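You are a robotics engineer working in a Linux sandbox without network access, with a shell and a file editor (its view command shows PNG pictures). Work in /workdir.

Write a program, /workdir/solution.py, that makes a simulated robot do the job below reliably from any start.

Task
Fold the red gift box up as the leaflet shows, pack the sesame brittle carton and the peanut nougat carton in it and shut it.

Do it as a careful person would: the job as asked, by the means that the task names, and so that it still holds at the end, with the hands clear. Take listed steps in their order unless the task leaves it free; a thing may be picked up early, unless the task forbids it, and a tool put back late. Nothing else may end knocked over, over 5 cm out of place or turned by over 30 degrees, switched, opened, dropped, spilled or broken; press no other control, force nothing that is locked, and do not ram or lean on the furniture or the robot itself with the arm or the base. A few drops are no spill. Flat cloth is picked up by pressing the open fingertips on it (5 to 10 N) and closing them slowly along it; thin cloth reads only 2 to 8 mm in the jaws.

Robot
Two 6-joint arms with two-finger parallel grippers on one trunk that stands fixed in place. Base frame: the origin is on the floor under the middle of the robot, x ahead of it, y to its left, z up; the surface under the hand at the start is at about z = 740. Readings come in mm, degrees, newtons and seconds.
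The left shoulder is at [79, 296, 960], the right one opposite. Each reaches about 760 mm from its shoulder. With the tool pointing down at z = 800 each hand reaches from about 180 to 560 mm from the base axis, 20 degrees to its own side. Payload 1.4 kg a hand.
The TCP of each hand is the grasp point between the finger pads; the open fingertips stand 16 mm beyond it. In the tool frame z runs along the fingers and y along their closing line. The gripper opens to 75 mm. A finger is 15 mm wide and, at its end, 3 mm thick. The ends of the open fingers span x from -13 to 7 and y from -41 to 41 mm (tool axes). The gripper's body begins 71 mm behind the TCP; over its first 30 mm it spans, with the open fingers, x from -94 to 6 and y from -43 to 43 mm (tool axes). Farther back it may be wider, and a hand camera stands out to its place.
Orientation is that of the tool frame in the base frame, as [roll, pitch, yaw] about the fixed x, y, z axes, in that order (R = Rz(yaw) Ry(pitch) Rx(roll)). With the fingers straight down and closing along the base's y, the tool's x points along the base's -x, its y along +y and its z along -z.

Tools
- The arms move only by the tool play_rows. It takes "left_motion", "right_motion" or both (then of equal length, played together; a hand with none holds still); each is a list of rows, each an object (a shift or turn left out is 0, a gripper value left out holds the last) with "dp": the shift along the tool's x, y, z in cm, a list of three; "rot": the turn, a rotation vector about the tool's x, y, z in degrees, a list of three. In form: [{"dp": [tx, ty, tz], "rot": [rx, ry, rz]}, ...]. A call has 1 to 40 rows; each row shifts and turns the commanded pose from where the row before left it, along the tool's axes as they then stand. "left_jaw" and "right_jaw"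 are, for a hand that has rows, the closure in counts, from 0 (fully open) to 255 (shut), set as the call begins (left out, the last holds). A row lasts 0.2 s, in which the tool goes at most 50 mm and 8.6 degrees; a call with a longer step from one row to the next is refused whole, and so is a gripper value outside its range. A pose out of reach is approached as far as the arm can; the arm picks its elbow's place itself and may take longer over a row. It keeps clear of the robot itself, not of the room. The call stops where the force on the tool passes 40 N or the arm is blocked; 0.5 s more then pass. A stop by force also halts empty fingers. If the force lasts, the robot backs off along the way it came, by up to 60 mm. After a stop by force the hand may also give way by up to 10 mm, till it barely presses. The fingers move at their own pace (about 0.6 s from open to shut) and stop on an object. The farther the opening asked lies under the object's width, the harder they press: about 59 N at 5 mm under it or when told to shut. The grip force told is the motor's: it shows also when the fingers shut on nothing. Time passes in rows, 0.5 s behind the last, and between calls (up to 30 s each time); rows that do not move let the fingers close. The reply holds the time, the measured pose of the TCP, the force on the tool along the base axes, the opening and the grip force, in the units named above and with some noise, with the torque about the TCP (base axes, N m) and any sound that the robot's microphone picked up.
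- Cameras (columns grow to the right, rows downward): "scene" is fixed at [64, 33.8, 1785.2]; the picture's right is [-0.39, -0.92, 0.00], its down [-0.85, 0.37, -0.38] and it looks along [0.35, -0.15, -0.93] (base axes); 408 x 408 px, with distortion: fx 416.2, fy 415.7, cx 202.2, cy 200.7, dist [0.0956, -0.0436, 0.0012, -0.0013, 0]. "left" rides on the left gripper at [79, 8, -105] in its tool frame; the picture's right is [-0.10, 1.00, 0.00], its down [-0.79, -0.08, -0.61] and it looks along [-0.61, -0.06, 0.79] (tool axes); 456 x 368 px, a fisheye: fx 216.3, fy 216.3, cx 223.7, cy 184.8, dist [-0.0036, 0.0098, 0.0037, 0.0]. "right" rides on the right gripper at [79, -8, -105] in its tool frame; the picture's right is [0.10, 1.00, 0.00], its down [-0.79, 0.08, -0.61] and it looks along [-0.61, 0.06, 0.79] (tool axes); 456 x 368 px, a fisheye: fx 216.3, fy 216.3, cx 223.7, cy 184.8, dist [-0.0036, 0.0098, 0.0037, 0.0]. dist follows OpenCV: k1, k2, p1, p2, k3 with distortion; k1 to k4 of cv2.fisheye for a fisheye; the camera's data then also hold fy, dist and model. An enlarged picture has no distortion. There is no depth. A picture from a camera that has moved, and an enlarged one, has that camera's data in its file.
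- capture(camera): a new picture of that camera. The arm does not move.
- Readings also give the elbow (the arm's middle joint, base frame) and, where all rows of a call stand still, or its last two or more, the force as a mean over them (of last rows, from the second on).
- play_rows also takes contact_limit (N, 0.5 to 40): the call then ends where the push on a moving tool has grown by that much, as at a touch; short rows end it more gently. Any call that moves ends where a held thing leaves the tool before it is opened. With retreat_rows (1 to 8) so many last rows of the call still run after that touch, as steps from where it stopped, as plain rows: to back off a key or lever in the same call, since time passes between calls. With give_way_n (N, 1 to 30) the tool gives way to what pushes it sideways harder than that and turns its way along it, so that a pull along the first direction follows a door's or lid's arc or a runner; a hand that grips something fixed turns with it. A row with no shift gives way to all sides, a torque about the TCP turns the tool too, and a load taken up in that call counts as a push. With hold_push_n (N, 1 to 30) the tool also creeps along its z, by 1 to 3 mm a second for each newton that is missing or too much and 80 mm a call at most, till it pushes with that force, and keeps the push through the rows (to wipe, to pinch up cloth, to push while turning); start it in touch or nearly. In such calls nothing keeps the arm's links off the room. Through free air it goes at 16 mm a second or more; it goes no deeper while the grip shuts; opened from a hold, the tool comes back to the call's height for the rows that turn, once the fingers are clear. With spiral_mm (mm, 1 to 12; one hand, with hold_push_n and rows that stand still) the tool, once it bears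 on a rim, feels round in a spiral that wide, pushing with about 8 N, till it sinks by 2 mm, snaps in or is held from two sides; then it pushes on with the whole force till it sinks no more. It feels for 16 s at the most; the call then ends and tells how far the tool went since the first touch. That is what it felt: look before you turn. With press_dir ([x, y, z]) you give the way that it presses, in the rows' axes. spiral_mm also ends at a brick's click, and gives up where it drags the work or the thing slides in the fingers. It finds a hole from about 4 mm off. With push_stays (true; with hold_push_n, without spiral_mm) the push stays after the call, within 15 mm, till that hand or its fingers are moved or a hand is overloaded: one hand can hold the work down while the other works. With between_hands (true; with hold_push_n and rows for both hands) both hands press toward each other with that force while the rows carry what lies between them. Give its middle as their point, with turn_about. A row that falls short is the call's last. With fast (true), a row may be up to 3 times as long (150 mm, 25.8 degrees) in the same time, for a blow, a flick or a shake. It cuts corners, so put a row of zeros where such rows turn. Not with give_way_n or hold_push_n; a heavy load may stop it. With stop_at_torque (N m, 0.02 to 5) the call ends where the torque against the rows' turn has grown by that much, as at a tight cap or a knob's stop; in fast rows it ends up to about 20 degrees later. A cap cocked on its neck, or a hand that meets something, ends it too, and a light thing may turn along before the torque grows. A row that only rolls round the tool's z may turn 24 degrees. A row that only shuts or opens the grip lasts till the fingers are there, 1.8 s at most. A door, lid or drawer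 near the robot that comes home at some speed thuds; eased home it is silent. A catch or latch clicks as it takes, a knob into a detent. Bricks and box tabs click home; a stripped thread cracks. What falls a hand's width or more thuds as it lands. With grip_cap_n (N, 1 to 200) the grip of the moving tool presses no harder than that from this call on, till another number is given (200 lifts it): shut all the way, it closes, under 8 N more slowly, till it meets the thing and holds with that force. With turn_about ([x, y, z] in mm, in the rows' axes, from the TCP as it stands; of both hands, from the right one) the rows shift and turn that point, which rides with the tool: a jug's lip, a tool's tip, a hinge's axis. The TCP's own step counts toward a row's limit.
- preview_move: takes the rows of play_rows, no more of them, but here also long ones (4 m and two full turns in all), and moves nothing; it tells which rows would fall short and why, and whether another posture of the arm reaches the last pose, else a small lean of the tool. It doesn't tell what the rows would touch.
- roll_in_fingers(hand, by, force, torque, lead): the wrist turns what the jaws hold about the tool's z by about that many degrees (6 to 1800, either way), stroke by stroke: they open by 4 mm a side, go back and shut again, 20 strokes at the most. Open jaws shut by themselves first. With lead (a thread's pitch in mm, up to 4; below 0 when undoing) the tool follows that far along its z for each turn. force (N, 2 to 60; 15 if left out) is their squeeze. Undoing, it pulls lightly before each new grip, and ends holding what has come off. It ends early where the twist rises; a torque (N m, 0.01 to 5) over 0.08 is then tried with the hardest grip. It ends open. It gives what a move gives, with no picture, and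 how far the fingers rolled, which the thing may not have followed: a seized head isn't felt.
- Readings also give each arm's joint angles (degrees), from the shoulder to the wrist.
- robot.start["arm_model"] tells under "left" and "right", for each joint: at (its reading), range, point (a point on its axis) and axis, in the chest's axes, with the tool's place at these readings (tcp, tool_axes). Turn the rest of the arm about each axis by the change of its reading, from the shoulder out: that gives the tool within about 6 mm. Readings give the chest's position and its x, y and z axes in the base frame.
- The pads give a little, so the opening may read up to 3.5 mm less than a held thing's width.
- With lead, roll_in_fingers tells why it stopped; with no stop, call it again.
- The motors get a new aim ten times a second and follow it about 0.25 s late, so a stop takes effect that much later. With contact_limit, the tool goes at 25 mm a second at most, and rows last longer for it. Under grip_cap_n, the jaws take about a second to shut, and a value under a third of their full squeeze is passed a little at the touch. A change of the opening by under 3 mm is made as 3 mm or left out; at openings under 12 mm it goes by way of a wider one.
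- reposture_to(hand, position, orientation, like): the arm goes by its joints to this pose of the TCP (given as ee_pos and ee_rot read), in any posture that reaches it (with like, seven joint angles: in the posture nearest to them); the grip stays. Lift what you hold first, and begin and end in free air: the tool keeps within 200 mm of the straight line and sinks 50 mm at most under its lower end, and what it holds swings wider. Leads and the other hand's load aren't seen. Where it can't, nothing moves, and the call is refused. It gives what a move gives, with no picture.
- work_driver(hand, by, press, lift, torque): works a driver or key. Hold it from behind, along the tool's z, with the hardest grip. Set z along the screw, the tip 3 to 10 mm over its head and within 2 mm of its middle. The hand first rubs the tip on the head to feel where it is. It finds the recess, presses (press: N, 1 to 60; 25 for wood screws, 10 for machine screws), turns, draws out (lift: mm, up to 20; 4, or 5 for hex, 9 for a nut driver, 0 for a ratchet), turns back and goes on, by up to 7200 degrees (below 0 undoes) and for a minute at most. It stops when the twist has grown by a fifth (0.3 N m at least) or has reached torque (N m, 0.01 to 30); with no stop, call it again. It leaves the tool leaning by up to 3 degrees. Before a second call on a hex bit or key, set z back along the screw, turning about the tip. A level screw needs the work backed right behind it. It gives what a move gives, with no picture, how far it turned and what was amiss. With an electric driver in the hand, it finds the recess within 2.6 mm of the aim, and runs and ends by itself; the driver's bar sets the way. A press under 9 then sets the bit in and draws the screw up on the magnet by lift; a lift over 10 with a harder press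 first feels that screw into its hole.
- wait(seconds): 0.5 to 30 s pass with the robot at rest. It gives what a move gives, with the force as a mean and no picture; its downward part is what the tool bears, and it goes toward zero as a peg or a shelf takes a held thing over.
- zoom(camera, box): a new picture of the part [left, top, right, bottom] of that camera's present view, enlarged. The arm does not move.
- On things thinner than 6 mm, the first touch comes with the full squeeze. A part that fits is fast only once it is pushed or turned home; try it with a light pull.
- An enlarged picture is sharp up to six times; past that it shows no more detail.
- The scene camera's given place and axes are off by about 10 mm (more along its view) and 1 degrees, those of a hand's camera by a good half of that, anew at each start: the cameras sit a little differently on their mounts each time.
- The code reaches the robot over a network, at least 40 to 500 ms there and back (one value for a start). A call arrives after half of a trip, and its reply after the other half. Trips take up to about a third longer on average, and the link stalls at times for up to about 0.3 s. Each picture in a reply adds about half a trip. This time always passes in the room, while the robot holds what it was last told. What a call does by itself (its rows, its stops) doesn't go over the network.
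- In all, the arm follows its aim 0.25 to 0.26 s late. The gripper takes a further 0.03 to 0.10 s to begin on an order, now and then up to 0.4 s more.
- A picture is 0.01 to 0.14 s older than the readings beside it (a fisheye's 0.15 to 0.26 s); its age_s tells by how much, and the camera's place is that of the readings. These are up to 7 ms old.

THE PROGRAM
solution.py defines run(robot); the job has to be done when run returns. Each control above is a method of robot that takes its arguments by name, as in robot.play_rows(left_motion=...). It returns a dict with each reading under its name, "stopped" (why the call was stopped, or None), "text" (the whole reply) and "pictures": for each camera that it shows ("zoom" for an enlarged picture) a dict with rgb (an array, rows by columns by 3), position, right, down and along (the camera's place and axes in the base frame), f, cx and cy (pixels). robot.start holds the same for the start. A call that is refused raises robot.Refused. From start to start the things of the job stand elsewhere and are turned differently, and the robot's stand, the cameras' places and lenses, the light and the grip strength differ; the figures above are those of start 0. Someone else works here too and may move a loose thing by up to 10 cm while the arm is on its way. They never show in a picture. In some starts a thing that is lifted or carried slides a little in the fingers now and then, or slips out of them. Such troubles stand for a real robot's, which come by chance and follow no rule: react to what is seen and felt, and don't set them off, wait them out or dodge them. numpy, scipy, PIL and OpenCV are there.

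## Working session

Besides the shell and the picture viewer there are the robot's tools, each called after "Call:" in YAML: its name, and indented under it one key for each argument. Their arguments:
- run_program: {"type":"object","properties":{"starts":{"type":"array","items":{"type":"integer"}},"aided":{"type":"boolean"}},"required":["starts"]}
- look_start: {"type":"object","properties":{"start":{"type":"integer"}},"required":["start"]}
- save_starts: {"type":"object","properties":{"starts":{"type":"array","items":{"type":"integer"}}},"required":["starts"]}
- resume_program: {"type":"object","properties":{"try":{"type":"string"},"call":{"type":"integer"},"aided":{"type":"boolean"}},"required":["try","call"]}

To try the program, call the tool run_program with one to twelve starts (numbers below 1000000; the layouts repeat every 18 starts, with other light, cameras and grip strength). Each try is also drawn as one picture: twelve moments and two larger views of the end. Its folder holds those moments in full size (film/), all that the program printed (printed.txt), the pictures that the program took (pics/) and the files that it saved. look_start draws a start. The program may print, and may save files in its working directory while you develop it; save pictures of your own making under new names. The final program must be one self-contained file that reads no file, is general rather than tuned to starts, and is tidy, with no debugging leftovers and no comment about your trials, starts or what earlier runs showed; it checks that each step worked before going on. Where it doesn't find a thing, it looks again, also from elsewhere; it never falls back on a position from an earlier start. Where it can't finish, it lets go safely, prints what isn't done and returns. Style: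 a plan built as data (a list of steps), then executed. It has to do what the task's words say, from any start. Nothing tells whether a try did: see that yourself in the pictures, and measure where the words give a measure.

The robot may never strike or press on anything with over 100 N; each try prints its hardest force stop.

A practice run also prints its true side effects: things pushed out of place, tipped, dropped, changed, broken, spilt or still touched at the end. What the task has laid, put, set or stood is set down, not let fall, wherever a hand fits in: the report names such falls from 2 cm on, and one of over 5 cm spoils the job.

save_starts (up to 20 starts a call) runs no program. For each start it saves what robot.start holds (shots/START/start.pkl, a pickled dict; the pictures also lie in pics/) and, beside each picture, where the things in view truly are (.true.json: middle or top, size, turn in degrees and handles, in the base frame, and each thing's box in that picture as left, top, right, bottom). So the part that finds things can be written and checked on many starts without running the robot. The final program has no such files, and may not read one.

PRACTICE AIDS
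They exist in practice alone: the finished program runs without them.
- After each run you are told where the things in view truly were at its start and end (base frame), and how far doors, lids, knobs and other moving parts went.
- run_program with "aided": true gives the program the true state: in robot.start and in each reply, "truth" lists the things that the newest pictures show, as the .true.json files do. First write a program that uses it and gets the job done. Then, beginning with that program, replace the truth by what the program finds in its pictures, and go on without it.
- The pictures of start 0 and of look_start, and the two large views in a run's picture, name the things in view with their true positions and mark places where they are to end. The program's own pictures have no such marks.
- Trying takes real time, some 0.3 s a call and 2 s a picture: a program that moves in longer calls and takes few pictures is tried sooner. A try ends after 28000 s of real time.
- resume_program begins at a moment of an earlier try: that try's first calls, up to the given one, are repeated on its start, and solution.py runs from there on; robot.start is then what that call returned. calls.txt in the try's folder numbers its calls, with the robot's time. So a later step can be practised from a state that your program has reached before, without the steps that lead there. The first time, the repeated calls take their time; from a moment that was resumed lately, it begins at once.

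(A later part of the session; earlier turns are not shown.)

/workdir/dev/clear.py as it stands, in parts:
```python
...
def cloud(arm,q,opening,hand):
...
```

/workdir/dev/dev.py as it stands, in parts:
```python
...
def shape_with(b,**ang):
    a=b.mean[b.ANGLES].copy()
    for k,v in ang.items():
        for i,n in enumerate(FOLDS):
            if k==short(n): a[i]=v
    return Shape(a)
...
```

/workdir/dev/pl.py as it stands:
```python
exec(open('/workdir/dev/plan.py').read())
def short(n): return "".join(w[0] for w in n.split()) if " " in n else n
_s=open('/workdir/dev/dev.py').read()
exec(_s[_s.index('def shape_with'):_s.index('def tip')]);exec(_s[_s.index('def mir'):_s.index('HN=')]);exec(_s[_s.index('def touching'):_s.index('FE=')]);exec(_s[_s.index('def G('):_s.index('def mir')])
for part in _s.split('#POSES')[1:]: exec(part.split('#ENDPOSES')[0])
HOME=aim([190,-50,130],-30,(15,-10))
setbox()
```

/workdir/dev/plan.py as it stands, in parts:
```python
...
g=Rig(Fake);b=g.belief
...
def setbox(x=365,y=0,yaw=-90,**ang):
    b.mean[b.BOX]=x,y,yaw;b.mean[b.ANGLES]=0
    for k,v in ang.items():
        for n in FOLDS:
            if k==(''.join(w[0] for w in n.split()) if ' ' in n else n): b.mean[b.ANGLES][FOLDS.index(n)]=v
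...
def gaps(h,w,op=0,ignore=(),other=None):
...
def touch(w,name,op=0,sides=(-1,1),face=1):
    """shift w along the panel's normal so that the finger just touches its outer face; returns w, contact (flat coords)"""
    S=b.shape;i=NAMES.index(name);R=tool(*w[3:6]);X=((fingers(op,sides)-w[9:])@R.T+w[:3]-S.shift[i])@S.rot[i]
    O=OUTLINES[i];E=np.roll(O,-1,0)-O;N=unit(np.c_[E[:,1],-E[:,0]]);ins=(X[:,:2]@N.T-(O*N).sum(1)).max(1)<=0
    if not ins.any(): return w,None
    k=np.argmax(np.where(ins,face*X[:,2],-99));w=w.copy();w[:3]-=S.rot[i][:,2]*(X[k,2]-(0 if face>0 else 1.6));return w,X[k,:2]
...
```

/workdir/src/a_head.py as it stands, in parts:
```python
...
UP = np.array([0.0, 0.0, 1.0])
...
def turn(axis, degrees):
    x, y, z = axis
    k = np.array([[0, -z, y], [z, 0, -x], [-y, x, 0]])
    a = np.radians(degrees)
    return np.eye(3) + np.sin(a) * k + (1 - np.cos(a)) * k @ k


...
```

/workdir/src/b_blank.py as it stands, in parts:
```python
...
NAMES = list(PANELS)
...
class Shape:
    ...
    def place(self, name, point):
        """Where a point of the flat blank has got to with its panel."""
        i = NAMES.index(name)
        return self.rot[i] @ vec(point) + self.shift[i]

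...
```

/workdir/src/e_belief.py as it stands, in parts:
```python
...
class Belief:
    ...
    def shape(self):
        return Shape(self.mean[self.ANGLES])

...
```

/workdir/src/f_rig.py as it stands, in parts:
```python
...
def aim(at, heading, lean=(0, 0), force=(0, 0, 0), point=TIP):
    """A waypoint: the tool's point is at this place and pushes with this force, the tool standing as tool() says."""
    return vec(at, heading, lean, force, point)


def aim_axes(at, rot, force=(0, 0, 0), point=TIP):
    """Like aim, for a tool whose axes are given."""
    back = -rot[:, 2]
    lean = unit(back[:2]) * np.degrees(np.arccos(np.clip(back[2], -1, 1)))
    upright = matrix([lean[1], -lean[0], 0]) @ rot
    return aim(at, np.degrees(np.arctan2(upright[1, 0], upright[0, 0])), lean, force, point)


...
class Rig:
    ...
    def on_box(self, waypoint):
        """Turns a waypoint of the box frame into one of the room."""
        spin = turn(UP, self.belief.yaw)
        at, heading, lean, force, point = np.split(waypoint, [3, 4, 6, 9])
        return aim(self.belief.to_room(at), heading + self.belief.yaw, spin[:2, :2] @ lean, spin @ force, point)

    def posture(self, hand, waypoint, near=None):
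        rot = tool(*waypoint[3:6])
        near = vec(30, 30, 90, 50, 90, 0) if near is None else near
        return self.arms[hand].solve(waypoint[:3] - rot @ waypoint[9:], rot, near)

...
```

```bash
cd /workdir && cat >> dev/dev.py <<'E'
#POSES
def P_lid(b,la,ga=50,x=-50,s=90,tk=0,back=89,out=0,name='lid'):
    S=shape_with(b,back=back,lid=la,tuck=tk);R=S.rot[NAMES.index(name)]@turn(UP,ga)@np.array([[-1,0,0],[0,0,-1],[0,-1,0.]])
    return aim_axes(S.place(name,(x,111.6+s,.8))-out*R[:,2],R)
#ENDPOSES
E
cat > /tmp/p6.py <<'E'
exec(open('/workdir/dev/pl.py').read())
import itertools
base=dict(front=90,back=89,rbe=90,lbe=90,rfe=90,lfe=90,ro=90,lo=90,rt=90,ri=90,lt=90,li=90)
def room(h,w,**a):
    out=[]
    for cx in(290,390):
        setbox(cx,**base,**a);q=g.posture(h,g.on_box(w));out.append(None if q is None else round(g.arms[h].room(q)))
    return out
setbox()
for ga in(35,50,60,75,88):
    print(ga,'lid',[room('left',P_lid(b,la,ga),lid=la) for la in(-30,-15,0)],'tuck',[room('left',P_lid(b,0,ga,-45,138,t,name='tuck')) for t in(0,30,60,90,110)])
H=P_lid(b,0,55)
def ev(phi,o,cx):
    setbox(cx,lid=0,rw=phi,**base)
    w=aim(b.shape.place('right wing',(70+40,111.6+60,-4)),o[0],o[1:])
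    w,c=touch(w,'right wing')
    if c is None: return -99,None
    oc=cloud(g.arms['left'],g.posture('left',g.on_box(H)),0,'left')
    G=gaps('right',w,0,ignore=('right wing',('finger','right wing'),('tip','lid')),other=oc)
    k=min(G,key=G.get)
    return min(G[k]*2+12,(c[0]-70)+6),(c[0]-70,c[1]-111.6,k,round(G[k]))
for phi in(0,45,90,130,170):
    out=[]
    for o in itertools.product((-120,-90,-60,-30,0),(0,15,30,45,60),(-55,-40,-25,-10)):
        if np.hypot(*o[1:])>70: continue
        s=min((ev(phi,o,cx) for cx in(290,390)),key=lambda x:x[0]);out.append((s[0],o,s[1]))
    out.sort(key=lambda x:-x[0]);print(phi)
    for x in out[:7]: print('   %.0f'%x[0],x[1],np.round(x[2][:2]),x[2][2:])
E
python3 /tmp/p6.py
```

```text
35 lid [[5, None], [30, 7], [51, 38]] tuck [[40, 28], [43, 58], [17, 30], [None, None], [None, None]]
50 lid [[22, None], [37, 24], [44, 41]] tuck [[44, 42], [34, 53], [9, 26], [None, None], [None, None]]
60 lid [[23, 1], [28, 27], [34, 31]] tuck [[34, 32], [28, 42], [6, 25], [None, None], [None, None]]
75 lid [[11, 11], [15, 14], [20, 17]] tuck [[20, 17], [22, 24], [7, 26], [None, None], [None, None]]
88 lid [[8, 6], [10, 7], [10, 8]] tuck [[13, 9], [13, 11], [None, 10], [None, None], [None, None]]
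0
   56 (-120, 30, -25) [50. 79.] (('room', ''), 44)
   56 (-120, 30, -40) [50. 76.] (('room', ''), 24)
   56 (-120, 45, -25) [50. 65.] (('room', ''), 36)
   56 (-30, 45, -10) [50. 65.] (('finger', 'lid'), 42)
   56 (-60, 30, -40) [50. 78.] (('room', ''), 32)
   56 (-60, 30, -10) [50. 82.] (('plate', 'tuck'), 38)
   56 (-90, 45, -25) [50. 76.] (('room', ''), 40)
45
   56 (-60, 30, -25) [50. 65.] (('finger', 'tuck'), 33)
   56 (-90, 0, -55) [50. 67.] (('room', ''), 28)
   55 (-120, 15, -40) [49. 77.] (('room', ''), 24)
   55 (-90, 30, -25) [49. 71.] (('room', ''), 38)
   55 (-90, 15, -40) [49. 69.] (('room', ''), 31)
   55 (-90, 15, -25) [49. 76.] (('plate', 'tuck'), 29)
   54 (-120, 0, -40) [48. 82.] (('plate', 'tuck'), 39)
90
   56 (-120, 0, -55) [50. 64.] (('room', ''), 27)
   56 (-120, 0, -40) [50. 68.] (('plate', 'tuck'), 39)
   56 (0, 15, -40) [50. 82.] (('room', ''), 34)
   55 (-30, 0, -55) [49. 77.] (('room', ''), 42)
   55 (0, 15, -25) [49. 81.] (('plate', 'tuck'), 38)
   55 (0, 30, -25) [49. 82.] (('room', ''), 34)
   55 (-30, 0, -40) [49. 77.] (('plate', 'tuck'), 31)
130
   56 (-60, 0, -55) [50. 73.] (('room', ''), 47)
   56 (0, 15, -25) [50. 80.] (('plate', 'tuck'), 31)
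   55 (0, 0, -55) [49. 67.] (('room', ''), 43)
   55 (0, 0, -40) [49. 69.] (('other', 'plate-finger'), 37)
   55 (-30, 0, -55) [49. 64.] (('room', ''), 45)
   55 (-30, 0, -40) [49. 82.] (('plate', 'tuck'), 29)
   51 (-120, 0, -55) [45. 57.] (('room', ''), 38)
170
   51 (0, 0, -55) [45. 62.] (('finger', 'lid'), 30)
   50 (0, 15, -55) [44. 64.] (('finger', 'lid'), 28)
   50 (0, 15, -40) [44. 63.] (('other', 'plate-finger'), 23)
   48 (-90, 0, -55) [42. 64.] (('finger', 'tuck'), 21)
   48 (-30, 0, -55) [42. 64.] (('other', 'finger-finger'), 23)
   48 (-90, 15, -55) [42. 65.] (('finger', 'lid'), 19)
   48 (-30, 15, -55) [42. 65.] (('finger', 'lid'), 26)
```

```bash
cd /workdir; ls; wc -l src/*.py dev/*.py; cat src/a_head.py src/b_blank.py
```

```text
build.py
dev
mont.py
pics
rect.py
runs
shots
show_truth.py
solution.py
src
start0
sub.py
    58 src/a_head.py
   109 src/b_blank.py
   118 src/c_view.py
    75 src/d_arm.py
   138 src/e_belief.py
   173 src/f_rig.py
    27 dev/armfit.py
    35 dev/armfit2.py
    32 dev/armfit3.py
    39 dev/armfit4.py
    10 dev/chk.py
    34 dev/clear.py
   347 dev/dev.py
    22 dev/e1.py
    22 dev/e2.py
    24 dev/e3.py
    25 dev/e4.py
    22 dev/e5.py
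    26 dev/e6.py
    31 dev/e7.py
    17 dev/e8.py
    27 dev/e9.py
    17 dev/f1.py
    22 dev/f2.py
    21 dev/f3.py
    17 dev/f4.py
    14 dev/f5.py
    11 dev/f6.py
    13 dev/g1.py
    18 dev/g2.py
    15 dev/g3.py
    31 dev/g4.py
    16 dev/g5.py
     9 dev/g6.py
    14 dev/g7.py
    29 dev/g8.py
    28 dev/h1.py
    25 dev/h2.py
     8 dev/h3.py
     9 dev/h4.py
     3 dev/h5.py
     4 dev/i1.py
    29 dev/i2.py
     7 dev/i3.py
     9 dev/i4.py
    10 dev/i5.py
     5 dev/i6.py
    31 dev/kin.py
    61 dev/lib0.py
    78 dev/lib1.py
     7 dev/ot.py
     7 dev/pl.py
    75 dev/plan.py
   184 dev/vis.py
    14 dev/vt.py
  2252 total
"""Folds the red gift box from its flat blank, packs the two cartons and shuts the lid.

Lengths are in mm and angles in degrees. The box frame has its origin in the middle of the box's floor,
on the table, with y toward the lid and z up.
"""
import cv2
import numpy as np
from scipy.spatial.transform import Rotation

HANDS = ('left', 'right')
TABLE = 740.0
UP = np.array([0.0, 0.0, 1.0])


class GiveUp(Exception):
    """A step did not work, even when tried again."""


def vec(*parts):
    return np.hstack(parts).astype(float)


def unit(v):
    return v / (np.linalg.norm(v, axis=-1, keepdims=True) + 1e-12)


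def turn(axis, degrees):
    x, y, z = axis
    k = np.array([[0, -z, y], [z, 0, -x], [-y, x, 0]])
    a = np.radians(degrees)
    return np.eye(3) + np.sin(a) * k + (1 - np.cos(a)) * k @ k


def matrix(rotvec):
    return turn(unit(np.asarray(rotvec, float)), np.linalg.norm(rotvec))


def rotvec(rot):
    return np.degrees(Rotation.from_matrix(rot).as_rotvec())


def wrap(angle, period=360):
    return (angle + period / 2) % period - period / 2


def cos(degrees):
    return np.cos(np.radians(degrees))


def sin(degrees):
    return np.sin(np.radians(degrees))


def tool(heading, lean_x=0.0, lean_y=0.0):
    """Fingers down with the camera toward heading, then the wrist leaned toward x and y."""
    return matrix([-lean_y, lean_x, 0]) @ turn(UP, heading) @ np.diag([1.0, -1.0, -1.0])


# ---------------------------------------------------------------- the blank

CARD = 1.6


def blank_panels():
    """name: (parent, point on its crease, axis of its crease, outline), on the flat blank."""
    def rect(x0, x1, y0, y1):
        return [(x0, y0), (x1, y0), (x1, y1), (x0, y1)]

    def mirrored(points, sx, sy=1):
        return [(sx * x, sy * y) for x, y in points]

    ear = [(76, 55.9), (121, 55.9), (124.9, 59.8), (124.9, 94), (100.4, 108.3), (76, 110)]
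    wing = [(70, 113.2), (77, 114.2), (86, 118), (94.4, 124.2), (103, 133.2), (119.7, 157.5), (119.7, 194), (70, 211.8)]
    tuck = [(66, 216.4), (66, 247.5), (64.2, 255.6), (59.3, 262.8), (52.3, 267.6), (44, 269.3)]
    inner = [(141, -51.2), (197, -48.2), (197, 48.2), (141, 51.2)]
    panels = {'floor': (None, None, None, rect(-78, 78, -53.5, 53.5)),
              'front': ('floor', (0, -53.5), (-1, 0), rect(-76, 76, -111.8, -53.5)),
              'back': ('floor', (0, 53.5), (1, 0), rect(-76, 76, 53.5, 111.6)),
              'lid': ('back', (0, 111.6), (1, 0), rect(-70.3, 70.3, 111.6, 216.4)),
              'tuck': ('lid', (0, 216.4), (1, 0), tuck + mirrored(tuck[::-1], -1))}
    for side, s in (('left', -1), ('right', 1)):
        axis = (0, -s)
        panels[side + ' outer'] = ('floor', (s * 78, 0), axis, mirrored(rect(78, 136.2, -54.3, 54.3), s))
        panels[side + ' top'] = (side + ' outer', (s * 136.2, 0), axis, mirrored(rect(136.2, 141, -51.3, 51.3), s))
        panels[side + ' inner'] = (side + ' top', (s * 141, 0), axis, mirrored(inner, s))
        panels[side + ' front ear'] = ('front', (s * 76, 0), axis, mirrored(ear, s, -1))
        panels[side + ' back ear'] = ('back', (s * 76, 0), axis, mirrored(ear, s))
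        panels[side + ' wing'] = ('lid', (s * 70, 0), axis, mirrored(wing, s))
    return panels


def anticlockwise(points):
    p = np.array(points, float)
    q = np.roll(p, -1, 0)
    return p if (p[:, 0] * q[:, 1] - p[:, 1] * q[:, 0]).sum() > 0 else p[::-1]


PANELS = blank_panels()
NAMES = list(PANELS)
FOLDS = NAMES[1:]
OUTLINES = [anticlockwise(PANELS[name][3]) for name in NAMES]


def carried_by():
    """1 where the panel (row) moves with the fold (column)."""
    table = np.zeros((len(NAMES), len(FOLDS)))
    for row, name in enumerate(NAMES):
        while name != 'floor':
            table[row, FOLDS.index(name)] = 1
            name = PANELS[name][0]
    return table


def edge_samples(gap=4.0):
    """Rows of panel number, place and direction along all straight edges of the blank."""
    rows = []
    for i, outline in enumerate(OUTLINES):
        for a, b in zip(outline, np.roll(outline, -1, 0)):
            length, d = np.linalg.norm(b - a), unit(b - a)
            count = max(1, int((length - 3) / gap))
            for u in (np.arange(count) + 0.5) / count:
                p = a + d * (1.5 + u * (length - 3))
                notch = NAMES[i] == 'front' and p[1] < -111 and abs(p[0]) < 13
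                tab = abs(p[0]) > 196 and 16 < abs(p[1]) < 41
                if not notch and not tab:
                    rows.append((i, *p, *d))
    return np.array(rows)


CARRIED = carried_by()
EDGES = edge_samples()


class Shape:
    """The blank in the box frame with its creases at the given angles."""

    def __init__(self, angles):
        self.rot, self.shift, self.pivot, self.axis = [np.eye(3)], [np.zeros(3)], [], []
        for name, angle in zip(FOLDS, angles):
            parent, at, axis, _ = PANELS[name]
            rot, shift = self.rot[NAMES.index(parent)], self.shift[NAMES.index(parent)]
            at, axis = vec(at, CARD / 2), vec(axis, 0)
            fold = turn(axis, angle)
            self.rot.append(rot @ fold)
            self.shift.append(shift + rot @ (at - fold @ at))
            self.pivot.append(shift + rot @ at)
            self.axis.append(rot @ axis)
        self.rot, self.shift, self.pivot, self.axis = map(np.array, (self.rot, self.shift, self.pivot, self.axis))

    def place(self, name, point):
        """Where a point of the flat blank has got to with its panel."""
        i = NAMES.index(name)
        return self.rot[i] @ vec(point) + self.shift[i]

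    def first_hit(self, origin, rays):
        """How far along each ray the nearest panel is (inf for none)."""
        best = np.full(len(rays), np.inf)
        for outline, rot, shift in zip(OUTLINES, self.rot, self.shift):
            o, d = (origin - shift) @ rot, rays @ rot
            far = (CARD / 2 - o[2]) / np.where(np.abs(d[:, 2]) < 1e-9, 1e-9, d[:, 2])
            side = np.roll(outline, -1, 0) - outline
            out = np.c_[side[:, 1], -side[:, 0]]
            within = ((o[:2] + far[:, None] * d[:, :2]) @ out.T - (outline * out).sum(1)).max(1) <= 0
            best = np.where(within & (far > 0) & (far < best), far, best)
        return best
```

```bash
cd /workdir; cat src/c_view.py src/d_arm.py src/e_belief.py
```

```text
# ---------------------------------------------------------------- pictures

class View:
    """A picture with its lens and the camera's place and axes (right, down, along)."""

    def __init__(self, picture):
        self.rgb = picture['rgb']
        self.place = np.array(picture['position'], float)
        self.rot = matrix(rotvec(np.array([picture['right'], picture['down'], picture['along']], float).T))
        self.focal = np.array([picture['f'], picture.get('fy', picture['f'])])
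        self.centre = np.array([picture['cx'], picture['cy']])
        self.fisheye = picture.get('model') == 'fisheye'
        self.dist = picture.get('dist')
        r, g, b = cv2.GaussianBlur(self.rgb.astype('f4'), (0, 0), 0.6).transpose(2, 0, 1)
        self.red = (r - np.maximum(g, b)) / (r + g + 12) - np.maximum(0, (g - b) / (r + 12) - 0.12)
        self.red_step = r - 1.17 * g
        self.shade = np.log(r + 10)
        dark = (np.maximum(r, np.maximum(g, b)) < 0.5 * np.percentile(r, 85)) & (self.red < 0.14)
        self.dark = cv2.dilate(cv2.morphologyEx(dark.astype('u1'), cv2.MORPH_OPEN, np.ones((3, 3))), np.ones((5, 5)))

    def lens(self, x):
        """Pixels of points given in the camera's own axes."""
        k = self.dist
        if self.fisheye:
            r = np.hypot(x[..., 0], x[..., 1]) + 1e-9
            t = np.arctan2(r, x[..., 2])
            u = x[..., :2] * (t * np.polyval([k[3], k[2], k[1], k[0], 1], np.minimum(t, 1.4) ** 2) / r)[..., None]
        else:
            u = x[..., :2] / np.maximum(x[..., 2:], 1e-3)
            if k is not None:
                a, b = np.moveaxis(np.clip(u, -1.1, 1.1), -1, 0)
                rr = a * a + b * b
                gain = np.polyval([k[4], k[1], k[0], 1], rr)
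                u = np.stack([a * gain + 2 * k[2] * a * b + k[3] * (rr + 2 * a * a),
                              b * gain + 2 * k[3] * a * b + k[2] * (rr + 2 * b * b)], -1)
        return u * self.focal + self.centre

    def project(self, points):
        return self.lens((points - self.place) @ self.rot)

    def rays(self, pixels):
        want = (np.asarray(pixels, float) - self.centre) / self.focal
        u = want.copy()
        for _ in range(5):
            if self.fisheye:
                t = np.linalg.norm(u, axis=-1, keepdims=True) + 1e-9
                x = np.concatenate([u / t * np.sin(t), np.cos(t)], -1)
            else:
                x = np.concatenate([u, np.ones_like(u[..., :1])], -1)
            u = u + want - (self.lens(x) - self.centre) / self.focal
        return unit(x) @ self.rot.T

    def shows(self, pixels):
        height, width = self.rgb.shape[:2]
        within = (pixels > 3).all(-1) & (pixels < [width - 4, height - 4]).all(-1)
        return within & (np.linalg.norm(pixels - self.centre, axis=-1) < 228) if self.fisheye else within


def sample(image, pixels):
    flat = pixels.reshape(-1, pixels.shape[-2], 2).astype('f4')
    values = cv2.remap(image, flat[..., 0], flat[..., 1], cv2.INTER_LINEAR, borderMode=cv2.BORDER_REPLICATE)
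    return values.reshape(pixels.shape[:-1] + image.shape[2:])


def outline_points(view, shape):
    """Points of the blank's edges that show against the background: place, panel, pixel and outward normal."""
    panel = EDGES[:, 0].astype(int)
    rot, shift = shape.rot[panel], shape.shift[panel]
    from_inside = np.einsum('ni,ni->n', view.place - shift, rot[:, :, 2]) > CARD / 2
    points = np.einsum('nij,nj->ni', rot, np.c_[EDGES[:, 1:3], from_inside * CARD]) + shift
    pixels = view.project(points)
    along = view.project(points + np.einsum('nij,nj->ni', rot[:, :, :2], EDGES[:, 3:5])) - pixels
    normals = unit(np.c_[-along[:, 1], along[:, 0]]) * np.where(from_inside, 1, -1)[:, None]
    keep = np.flatnonzero(view.shows(pixels) & ((points - view.place) @ view.rot[:, 2] > 5))
    for off in (1.5, 4, -2.5):
        if len(keep):
            hit = np.isfinite(shape.first_hit(view.place, view.rays(pixels[keep] + off * normals[keep])))
            keep = keep[hit == (off < 0)]
    if len(keep):
        keep = keep[sample(view.dark, pixels[keep]) == 0]
    weight = np.minimum(1, np.linalg.norm(along[keep], axis=1) * 4 / 3)
    return points[keep], panel[keep], pixels[keep], normals[keep], weight


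def find_edges(view, pixels, normals, reach):
    """How far along each normal, within its reach, the picture goes from red to not red (nan where it does not)."""
    span = np.ceil(reach.max()) + 3
    steps = np.arange(-span, span + 0.1, 0.5)
    at = pixels[:, None] + steps[None, :, None] * normals[:, None]
    red, level = np.clip(sample(view.red, at), 0.1, 0.3), sample(view.red_step, at)
    offs, at = steps[6:-6], at[:, 6:-6]
    fall = (level[:, 5:-7] - level[:, 7:-5]) / np.maximum(level[:, 1:-11], 8)
    good = red[:, :-12] + red[:, 2:-10] - red[:, 10:-2] - red[:, 12:] > 0.22
    good &= view.shows(at) & (sample(view.dark, at) == 0) & (np.abs(offs) <= reach[:, None])
    best = np.argmax(np.where(good, np.minimum(fall, 0.5) - 0.4 * np.abs(offs) / (reach[:, None] + 4), -9), 1)
    rows = np.arange(len(best))
    near = np.clip(best[:, None] + np.arange(-3, 4), 0, len(offs) - 1)
    weight = np.clip(fall[rows[:, None], near], 0, None) ** 2 + 1e-9
    return np.where(good[rows, best], (weight * offs[near]).sum(1) / weight.sum(1), np.nan)


def finger_end(view, outward):
    """The pixel of the dark finger's very end in an enlarged picture; outward is the way that it points."""
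    level = cv2.GaussianBlur(view.rgb[..., 0].astype('f4'), (0, 0), 1.0)
    dark = level < 0.6 * np.percentile(level, 3) + 0.4 * np.percentile(level, 45)
    count, labels, stats, _ = cv2.connectedComponentsWithStats(dark.astype('u1'))
    rooted = [i for i in range(1, count) if (labels[-1] == i).any() and not (labels[0] == i).any()]
    if not rooted:
        return None
    pixels = np.argwhere(labels == max(rooted, key=lambda i: stats[i, cv2.CC_STAT_AREA]))[:, ::-1]
    ahead = pixels @ outward
    end = pixels[ahead > ahead.max() - view.focal[0] / 120]
    end = end.mean(0) + (ahead.max() - (end @ outward).mean()) * outward
    radius = view.focal[0] / 12
    filled = (np.linalg.norm(pixels - end, axis=1) < radius).sum() / (np.pi * radius ** 2)
    return end if 0.12 < filled < 0.24 else None


# ---------------------------------------------------------------- the arms

TIP = np.array([1.0, 0.0, 16.0])                            # end of the shut fingers, in the tool frame
STIFFNESS = np.radians([80, 80, 80, 10, 10, 10]) * 1000     # N mm for each degree that a joint trails
STICTION = np.array([0.28, 0.85, 0.45, 0.52, 0.57, 0.42])   # degrees by which a moving joint trails
BACKLASH = np.array([0.18, 0.05, 0.03, 0.08, 0.06, 0.04])
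SAG = np.array([0.0, 0.054, 0.138, 0.2, 0.6, 0.0]) / 1000   # degrees unseen by the motor, for each N mm
# What a start changes: joint offsets, shift and tilt of the arm's base, shift and tilt of the camera.
ARM_ERROR = vec(np.zeros(9), -0.15, -0.9, np.zeros(7))
ARM_SPREAD = vec(1, 1, 1, 4, 1.5, 2.5, [15] * 3, 0.3, 0.3, 0.1, [8] * 3, [0.6] * 3)


class Arm:
    """One arm's kinematics, as its motors read them and as they truly are."""
    JOINTS = [0, 1, 3, 4, 5, 6]

    def __init__(self, model, chest, axes):
        axes = np.array(axes, float).T
        self.zero = np.array(model['at'])[self.JOINTS]
        self.limits = np.array(model['range'])[self.JOINTS]
        self.points = np.array(model['point'])[self.JOINTS] @ axes.T + chest
        self.axes = unit(np.array(model['axis'])[self.JOINTS] @ axes.T)
        self.tcp = axes @ model['tcp'] + chest
        self.tcp_rot = matrix(rotvec(axes @ np.array(model['tool_axes']).T))
        self.error = ARM_ERROR.copy()

    def chain(self, q):
        """The tool's place and axes, and a point and the axis of each joint."""
        rot, shift, points, axes = np.eye(3), np.zeros(3), [], []
        for axis, point, angle in zip(self.axes, self.points, q - self.zero):
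            points.append(rot @ point + shift)
            axes.append(rot @ axis)
            step = turn(axis, angle)
            rot, shift = rot @ step, shift + rot @ (point - step @ point)
        return rot @ self.tcp + shift, rot @ self.tcp_rot, np.array(points), np.array(axes)

    def sag(self, q):
        p, rot, points, axes = self.chain(q)
        masses = [((points[1] + points[2]) / 2, 1.3, 2), ((points[2] + points[3]) / 2, 1.0, 3), (points[4], 0.45, 4),
                  (points[5], 0.4, 5), (p + rot @ vec(-22, 0, -111), 0.85, 6)]
        torque = np.zeros(6)
        for centre, mass, joints in masses:
            torque[:joints] -= 9.81 * mass * np.cross(axes[:joints], centre - points[:joints])[:, 2]
        return SAG * torque

    def base(self):
        rot = matrix(self.error[9:12])
        return rot, self.points[0] - rot @ self.points[0] + self.error[6:9]

    def true_chain(self, q, lead=0.0):
        """Like chain, but in truth, for readings q of joints that last moved the way of lead."""
        p, rot, points, axes = self.chain(q + self.error[:6] + self.sag(q) - BACKLASH * lead)
        tilt, shift = self.base()
        return tilt @ p + shift, tilt @ rot, points @ tilt.T + shift, axes @ tilt.T

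    def solve(self, p, rot, q):
        """The readings at which the tool truly has this pose (None out of reach), searched from q."""
        tilt, shift = self.base()
        p, rot, q = tilt.T @ (p - shift), tilt.T @ rot, q + self.error[:6]
        for _ in range(40):
            at, now, points, axes = self.chain(q)
            miss = vec(p - at, 200 * np.radians(rotvec(rot @ now.T)))
            if np.abs(miss).max() < 0.05:
                q = q - self.error[:6] - self.sag(q)
                return q if self.room(q) > 0 else None
            jac = np.vstack([np.cross(axes, at - points).T, 200 * axes.T])
            step = np.linalg.solve(jac.T @ jac + 25 * np.eye(6), jac.T @ miss)
            q = q + np.degrees(step * min(1, 0.4 / np.abs(step).max()))
        return None

    def room(self, q):
        """Degrees to the nearest joint limit."""
        return np.minimum(q - self.limits[:, 0], self.limits[:, 1] - q).min()


# ---------------------------------------------------------------- what the pictures have shown so far

class Belief:
    """A Kalman filter over the errors of the arms and cameras, the box's place and the angle of each crease."""
    ARM = {'left': slice(0, 18), 'right': slice(18, 36)}
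    SCENE, BOX, ANGLES = slice(36, 42), slice(42, 45), slice(45, 45 + len(FOLDS))

    def __init__(self, arms):
        self.arms = arms
        self.mean = vec(ARM_ERROR, ARM_ERROR, np.zeros(9 + len(FOLDS)))
        self.cov = np.diag(vec(ARM_SPREAD, ARM_SPREAD, [15] * 3, [1.2] * 3, 50, 50, 20, [0.3] * len(FOLDS)) ** 2)
        for hand in HANDS:
            arms[hand].error = self.mean[self.ARM[hand]]

    @property
    def origin(self):
        return vec(self.mean[self.BOX][:2], TABLE)

    @property
    def yaw(self):
        return self.mean[self.BOX][2]

    @property
    def shape(self):
        return Shape(self.mean[self.ANGLES])

    def angle(self, fold):
        return self.mean[self.ANGLES][FOLDS.index(fold)]

    def doubt(self, fold):
        i = self.ANGLES.start + FOLDS.index(fold)
        return np.sqrt(self.cov[i, i])

    def to_box(self, point):
        return (point - self.origin) @ turn(UP, self.yaw)

    def to_room(self, point):
        return point @ turn(UP, self.yaw).T + self.origin

    def assume(self, fold, angle, spread):
        """Forgets a crease's angle and takes this one."""
        i = self.ANGLES.start + FOLDS.index(fold)
        self.cov[i, :] = self.cov[:, i] = 0
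        self.mean[i], self.cov[i, i] = angle, spread ** 2

    def loosen(self, mm, degrees, creases=0.0):
        """The box may have been shifted and turned, and its creases bent, by about so much."""
        self.cov[self.BOX, self.BOX] += np.diag([mm, mm, degrees]) ** 2
        self.cov[self.ANGLES, self.ANGLES] += creases ** 2 * np.eye(len(FOLDS))

    def camera(self, shot):
        """A shot's camera in the room: place, axes, and how these shift and turn with the state."""
        jac = np.zeros((6, len(self.mean)))
        if shot.camera == 'scene':
            error = self.mean[self.SCENE]
            jac[:, self.SCENE] = np.eye(6)
            return shot.mount[0] + error[:3], matrix(error[3:]) @ shot.mount[1], jac
        arm = self.arms[shot.camera]
        p, rot, points, axes = arm.true_chain(shot.q, shot.lead)
        given = rot @ shot.mount[1]
        place = p + rot @ shot.mount[0] + given @ arm.error[12:15]
        part = jac[:, self.ARM[shot.camera]]
        part[:3, :6], part[3:, :6] = np.radians(np.cross(axes, place - points)).T, axes.T
        part[:3, 6:9] = part[3:, 9:12] = np.eye(3)
        part[:3, 9:12] = np.radians(np.cross(np.eye(3), place - points[0])).T
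        part[:3, 12:15] = part[3:, 15:18] = given
        return place, given @ matrix(arm.error[15:18]), jac

    def set_view(self, shot, local=np.zeros(6)):
        """Puts the shot's camera into the box frame and tells how it moves there with the state."""
        place, rot, jac = self.camera(shot)
        jac[:2, self.BOX.start:self.BOX.start + 2] = -np.eye(2)
        jac[:, self.BOX.start + 2] = -vec(np.radians(np.cross(UP, place - self.origin)), UP)
        back = turn(UP, -self.yaw)
        shot.place, shot.rot = self.to_box(place) + local[:3], matrix(local[3:]) @ back @ rot
        return np.vstack([back @ jac[:3], back @ jac[3:]])

    def fit(self, shot):
        """Lays the blank's outline on the picture's and learns from it; returns the share of it that matched."""
        size = len(self.mean)
        before = vec(self.mean, np.zeros(6))
        prior = np.diag(vec(np.zeros(size), [shot.play] * 3, [shot.play / 4] * 3) ** 2)
        prior[:size, :size] = self.cov
        firmness = np.linalg.inv(prior)
        state, share = before.copy(), 0.0
        for widen in (3, 2.5, 1.8, 1.2, 0.7, 0.4, 0.2, 0.1):
            moves = np.c_[self.set_view(shot, state[size:]), np.eye(6)]
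            shape = self.shape
            points, panel, pixels, normals, weight = outline_points(shot, shape)
            if len(points) < 10:
                share = 0.0
                break
            pull = np.stack([((shot.project(points + 0.1 * e) - pixels) * normals).sum(1) * 10 for e in np.eye(3)], 1)
            jac = -np.c_[pull, np.radians(np.cross(points - shot.place, pull))] @ moves
            swing = np.cross(shape.axis[None], points[:, None] - shape.pivot[None])
            jac[:, self.ANGLES] = np.radians(np.einsum('nkj,nj->nk', swing, pull)) * CARRIED[panel]
            reach = np.minimum(widen * np.sqrt(((jac @ prior) * jac).sum(1)), 12 * widen) + 2.5
            miss = find_edges(shot, pixels, normals, reach)
            found = np.isfinite(miss)
            miss, step = np.where(found, miss, 0), np.zeros(len(state))
            for scale in (2, 3, 4, 5, 5):
                trust = found * weight / ((1 + ((miss - jac @ step) * scale / reach) ** 2) * (0.6 + reach / 6)) ** 2
                gained = firmness + jac.T @ (jac * trust[:, None])
                step = np.linalg.solve(gained, jac.T @ (trust * miss) - firmness @ (state - before))
            state += step
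            self.mean[:] = state[:size]
            shot.matched = np.bincount(panel, found & (np.abs(miss - jac @ step) < 1), len(NAMES))
            shot.sought = np.bincount(panel, minlength=len(NAMES))
            share = shot.matched.sum() / len(points)
        if share < 0.45:
            self.mean[:] = before[:size]
            self.set_view(shot)
        else:
            self.set_view(shot, state[size:])
            self.cov = np.linalg.inv(gained)[:size, :size]
        return share

    def finger_ray(self, shot, point):
        """The way from a hand's camera to a point of its tool, in the camera's axes."""
        error = self.arms[shot.camera].error
        return unit(((point - shot.mount[0]) @ shot.mount[1] - error[12:15]) @ matrix(error[15:18]))

    def learn_finger(self, shot, point, pixel):
        """Learns from where a known point of the tool shows in its own camera."""
        columns = np.arange(12, 18) + self.ARM[shot.camera].start
        before = self.mean.copy()
        for _ in range(3):
            expected = shot.lens(self.finger_ray(shot, point))
            jac = np.zeros((2, len(self.mean)))
            for i in columns:
                self.mean[i] += 0.01
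                jac[:, i] = (shot.lens(self.finger_ray(shot, point)) - expected) / 0.01
                self.mean[i] -= 0.01
            gain = self.cov @ jac.T @ np.linalg.inv(jac @ self.cov @ jac.T + (shot.focal[0] / 800) ** 2 * np.eye(2))
            self.mean[:] = before + gain @ (pixel - expected + jac @ (self.mean - before))
        self.cov -= gain @ jac @ self.cov
```

```bash
cd /workdir; cat src/f_rig.py; cat build.py; cat dev/pl.py
```

```text
# ---------------------------------------------------------------- moving and looking

FINGER_END = np.array([6.0, 2.0, 15.5])      # as the hand's camera sees it; y counts from the finger's inner face


def aim(at, heading, lean=(0, 0), force=(0, 0, 0), point=TIP):
    """A waypoint: the tool's point is at this place and pushes with this force, the tool standing as tool() says."""
    return vec(at, heading, lean, force, point)


def aim_axes(at, rot, force=(0, 0, 0), point=TIP):
    """Like aim, for a tool whose axes are given."""
    back = -rot[:, 2]
    lean = unit(back[:2]) * np.degrees(np.arccos(np.clip(back[2], -1, 1)))
    upright = matrix([lean[1], -lean[0], 0]) @ rot
    return aim(at, np.degrees(np.arctan2(upright[1, 0], upright[0, 0])), lean, force, point)


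def lowest(heading, lean=(0, 0), opening=0.0):
    """The point of the fingers' ends that comes down on the table first."""
    down = np.clip(-tool(heading, *lean)[2] * 20, -1, 1)
    return TIP + [5 * down[0], (2 + opening / 2) * down[1], 0]


class Rig:
    """The robot, moved along waypoints of its fingertips' true places."""

    def __init__(self, robot):
        self.robot, self.reading = robot, robot.start
        chest, axes = np.array(self.reading['chest position']), self.reading['chest axes']
        self.arms = {hand: Arm(self.reading['arm_model'][hand], chest, axes) for hand in HANDS}
        self.belief = Belief(self.arms)
        self.sent, self.planned, self.force, self.lead, self.mount = {}, {}, {}, {}, {}
        for hand in HANDS:
            self.take_over(hand)
            view, (p, rot) = View(self.reading['pictures'][hand]), self.sent[hand]
            self.mount[hand] = (view.place - p) @ rot, rot.T @ view.rot
        view = View(self.reading['pictures']['scene'])
        self.mount['scene'] = view.place, view.rot

    def call(self, control, **arguments):
        reply = getattr(self.robot, control)(**arguments)
        if 'clock' in reply:
            self.reading = reply
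        return reply

    def joints(self, hand):
        return np.array(self.reading[hand + '_joint angles'])[Arm.JOINTS]

    def take_over(self, hand):
        """Goes on from where the hand is read to be."""
        rot = Rotation.from_euler('xyz', self.reading[hand + '_ee_rot'], degrees=True).as_matrix()
        self.sent[hand] = np.array(self.reading[hand + '_ee_pos'], float), rot
        self.planned[hand], self.force[hand], self.lead[hand] = self.joints(hand), np.zeros(3), np.zeros(6)

    def start_afresh(self, stopped):
        """After a call that fell short: makes the robot's aim and ours the same again."""
        for hand in HANDS:
            if not stopped:
                try:
                    self.call('reposture_to', hand=hand, position=self.reading[hand + '_ee_pos'],
                              orientation=self.reading[hand + '_ee_rot'], like=self.reading[hand + '_joint angles'])
                except self.robot.Refused:
                    pass
            self.take_over(hand)

    def tip(self, hand, point=TIP):
        """Where a point of the tool truly is, in the room."""
        p, rot, _, _ = self.arms[hand].true_chain(self.joints(hand), self.lead[hand])
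        return p + rot @ point

    def natural(self, hand, at):
        """The heading at which this hand's wrist is not rolled."""
        x, y = self.arms[hand].points[0][:2] - at[:2]
        return np.degrees(np.arctan2(y, x)) % 360

    def present(self, hand, point=TIP):
        """The waypoint, in the room, that the hand was last sent to."""
        p, rot, _, _ = self.arms[hand].true_chain(self.planned[hand])
        return aim_axes(p + rot @ point, rot, self.force[hand], point)

    def on_box(self, waypoint):
        """Turns a waypoint of the box frame into one of the room."""
        spin = turn(UP, self.belief.yaw)
        at, heading, lean, force, point = np.split(waypoint, [3, 4, 6, 9])
        return aim(self.belief.to_room(at), heading + self.belief.yaw, spin[:2, :2] @ lean, spin @ force, point)

    def posture(self, hand, waypoint, near=None):
        rot = tool(*waypoint[3:6])
        near = vec(30, 30, 90, 50, 90, 0) if near is None else near
        return self.arms[hand].solve(waypoint[:3] - rot @ waypoint[9:], rot, near)

    def row(self, hand, waypoint):
        """The row that brings the hand to a waypoint, allowing for its soft and sticking joints."""
        arm = self.arms[hand]
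        q = self.posture(hand, waypoint, self.planned[hand])
        if q is None:
            raise GiveUp(f'the {hand} hand cannot reach {np.round(waypoint[:6])}')
        self.lead[hand] = np.clip(self.lead[hand] + (q - self.planned[hand]) / 0.1, -1, 1)
        self.planned[hand], self.force[hand] = q, waypoint[6:9]
        p, rot, points, axes = arm.chain(q)
        torque = np.cross(axes, p + rot @ waypoint[9:] - points) @ waypoint[6:9]
        p, rot, _, _ = arm.chain(q + torque / STIFFNESS + (STICTION + BACKLASH) * self.lead[hand])
        (last_p, last_rot), self.sent[hand] = self.sent[hand], (p, rot)
        return {'dp': ((p - last_p) @ last_rot / 10).tolist(), 'rot': rotvec(last_rot.T @ rot).tolist()}

    def move(self, paths, speed=120, rest=0, jaws=None, **options):
        """Moves each hand of paths through its waypoints (in the room), the hands keeping step."""
        plans = {hand: [self.present(hand, path[0][9:])] + [w.copy() for w in path] for hand, path in paths.items()}
        stages = max(map(len, plans.values()))
        for hand, plan in plans.items():
            plan += [plan[-1]] * (stages - len(plan))
            for w in plan:
                w[3] = self.natural(hand, w) + wrap(w[3] - self.natural(hand, w))
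        kept = [dict(d) for d in (self.sent, self.planned, self.force, self.lead)]
        rows = {hand: [] for hand in plans}
        try:
            for k in range(1, stages):
                changes = [np.split(plan[k] - plan[k - 1], [3, 6, 9]) for plan in plans.values()]
                count = max(max(np.linalg.norm(shift) * 5 / speed, np.linalg.norm(spin) / min(6, speed / 8),
                                np.linalg.norm(force) / 2, 1) for shift, spin, force, _ in changes)
                for t in np.linspace(0, 1, int(np.ceil(count)) + 1)[1:]:
                    for hand, plan in plans.items():
                        rows[hand].append(self.row(hand, plan[k - 1] + t * (plan[k] - plan[k - 1])))
        except GiveUp:
            self.sent, self.planned, self.force, self.lead = kept
            raise
        for hand, opening in (jaws or {}).items():
            options[hand + '_jaw'] = int(round(255 * (1 - opening / 75)))
        total = len(next(iter(rows.values()))) + rest
        for first in range(0, total, 40):
            motions = {hand + '_motion': (r + [{}] * rest)[first:first + 40] for hand, r in rows.items()}
            reply = self.call('play_rows', **motions, **options)
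            if reply['stopped'] or 'out of reach' in reply['text']:
                self.start_afresh(bool(reply['stopped']))
                return False
        return True

    def go(self, left=None, right=None, **options):
        """Like move, with waypoints of the box frame."""
        paths = {'left': left, 'right': right}
        return self.move({hand: [self.on_box(w) for w in path] for hand, path in paths.items() if path}, **options)

    def jaws(self, cap=200, **openings):
        self.move({hand: [self.present(hand)] for hand in openings}, jaws=openings, rest=4, grip_cap_n=cap)

    def shot(self, camera, box=None):
        """A new picture, or an enlarged part of one, with what is needed to place its camera."""
        if box is None:
            shot = View(self.call('capture', camera=camera)['pictures'][camera])
        else:
            shot = View(self.call('zoom', camera=camera, box=[int(v) for v in box])['pictures']['zoom'])
        shot.camera, shot.mount, shot.play = camera, self.mount[camera], 0.3
        if camera in HANDS:
            shot.q, shot.lead = self.joints(camera), self.lead[camera]
            shot.play = 0.5 + 0.15 * np.linalg.norm(self.force[camera])
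        return shot

    def learn_fingers(self, hand, whole):
        """Finds the ends of the open fingers in their camera; returns how many it found."""
        found = 0
        for side in (-1, 1):
            point = (FINGER_END + [0, self.reading[hand + '_opening'] / 2, 0]) * [1, side, 1]
            middle = whole.lens(self.belief.finger_ray(whole, point))
            close = self.shot(hand, vec(middle - [38, 34], middle + [38, 34]))
            ends = [close.lens(self.belief.finger_ray(close, point + [ahead, 0, 0])) for ahead in (0, 1)]
            pixel = finger_end(close, unit(ends[1] - ends[0]))
            if pixel is not None and np.linalg.norm(pixel - ends[0]) < close.focal[0] / 7:
                self.belief.learn_finger(close, point, pixel)
                found += 1
        return found


import sys,glob,base64,zlib
# build.py EXPERIMENT [checkpoint.pkl]
s=''.join(open(f).read() for f in sorted(glob.glob('/workdir/src/[a-y]_*.py')))
if sys.argv[1]=='final': s+=open('/workdir/src/z_run.py').read()
else:
    s+=open('/workdir/dev/dev.py').read()
    s+='STATE=%r\n'%(base64.b64encode(zlib.compress(open(sys.argv[2],'rb').read())) if len(sys.argv)>2 else None)
    s+=open('/workdir/dev/%s.py'%sys.argv[1]).read()
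compile(s,'solution.py','exec');open('/workdir/solution.py','w').write(s)
exec(open('/workdir/dev/plan.py').read())
def short(n): return "".join(w[0] for w in n.split()) if " " in n else n
_s=open('/workdir/dev/dev.py').read()
exec(_s[_s.index('def shape_with'):_s.index('def tip')]);exec(_s[_s.index('def mir'):_s.index('HN=')]);exec(_s[_s.index('def touching'):_s.index('FE=')]);exec(_s[_s.index('def G('):_s.index('def mir')])
for part in _s.split('#POSES')[1:]: exec(part.split('#ENDPOSES')[0])
HOME=aim([190,-50,130],-30,(15,-10))
setbox()
```

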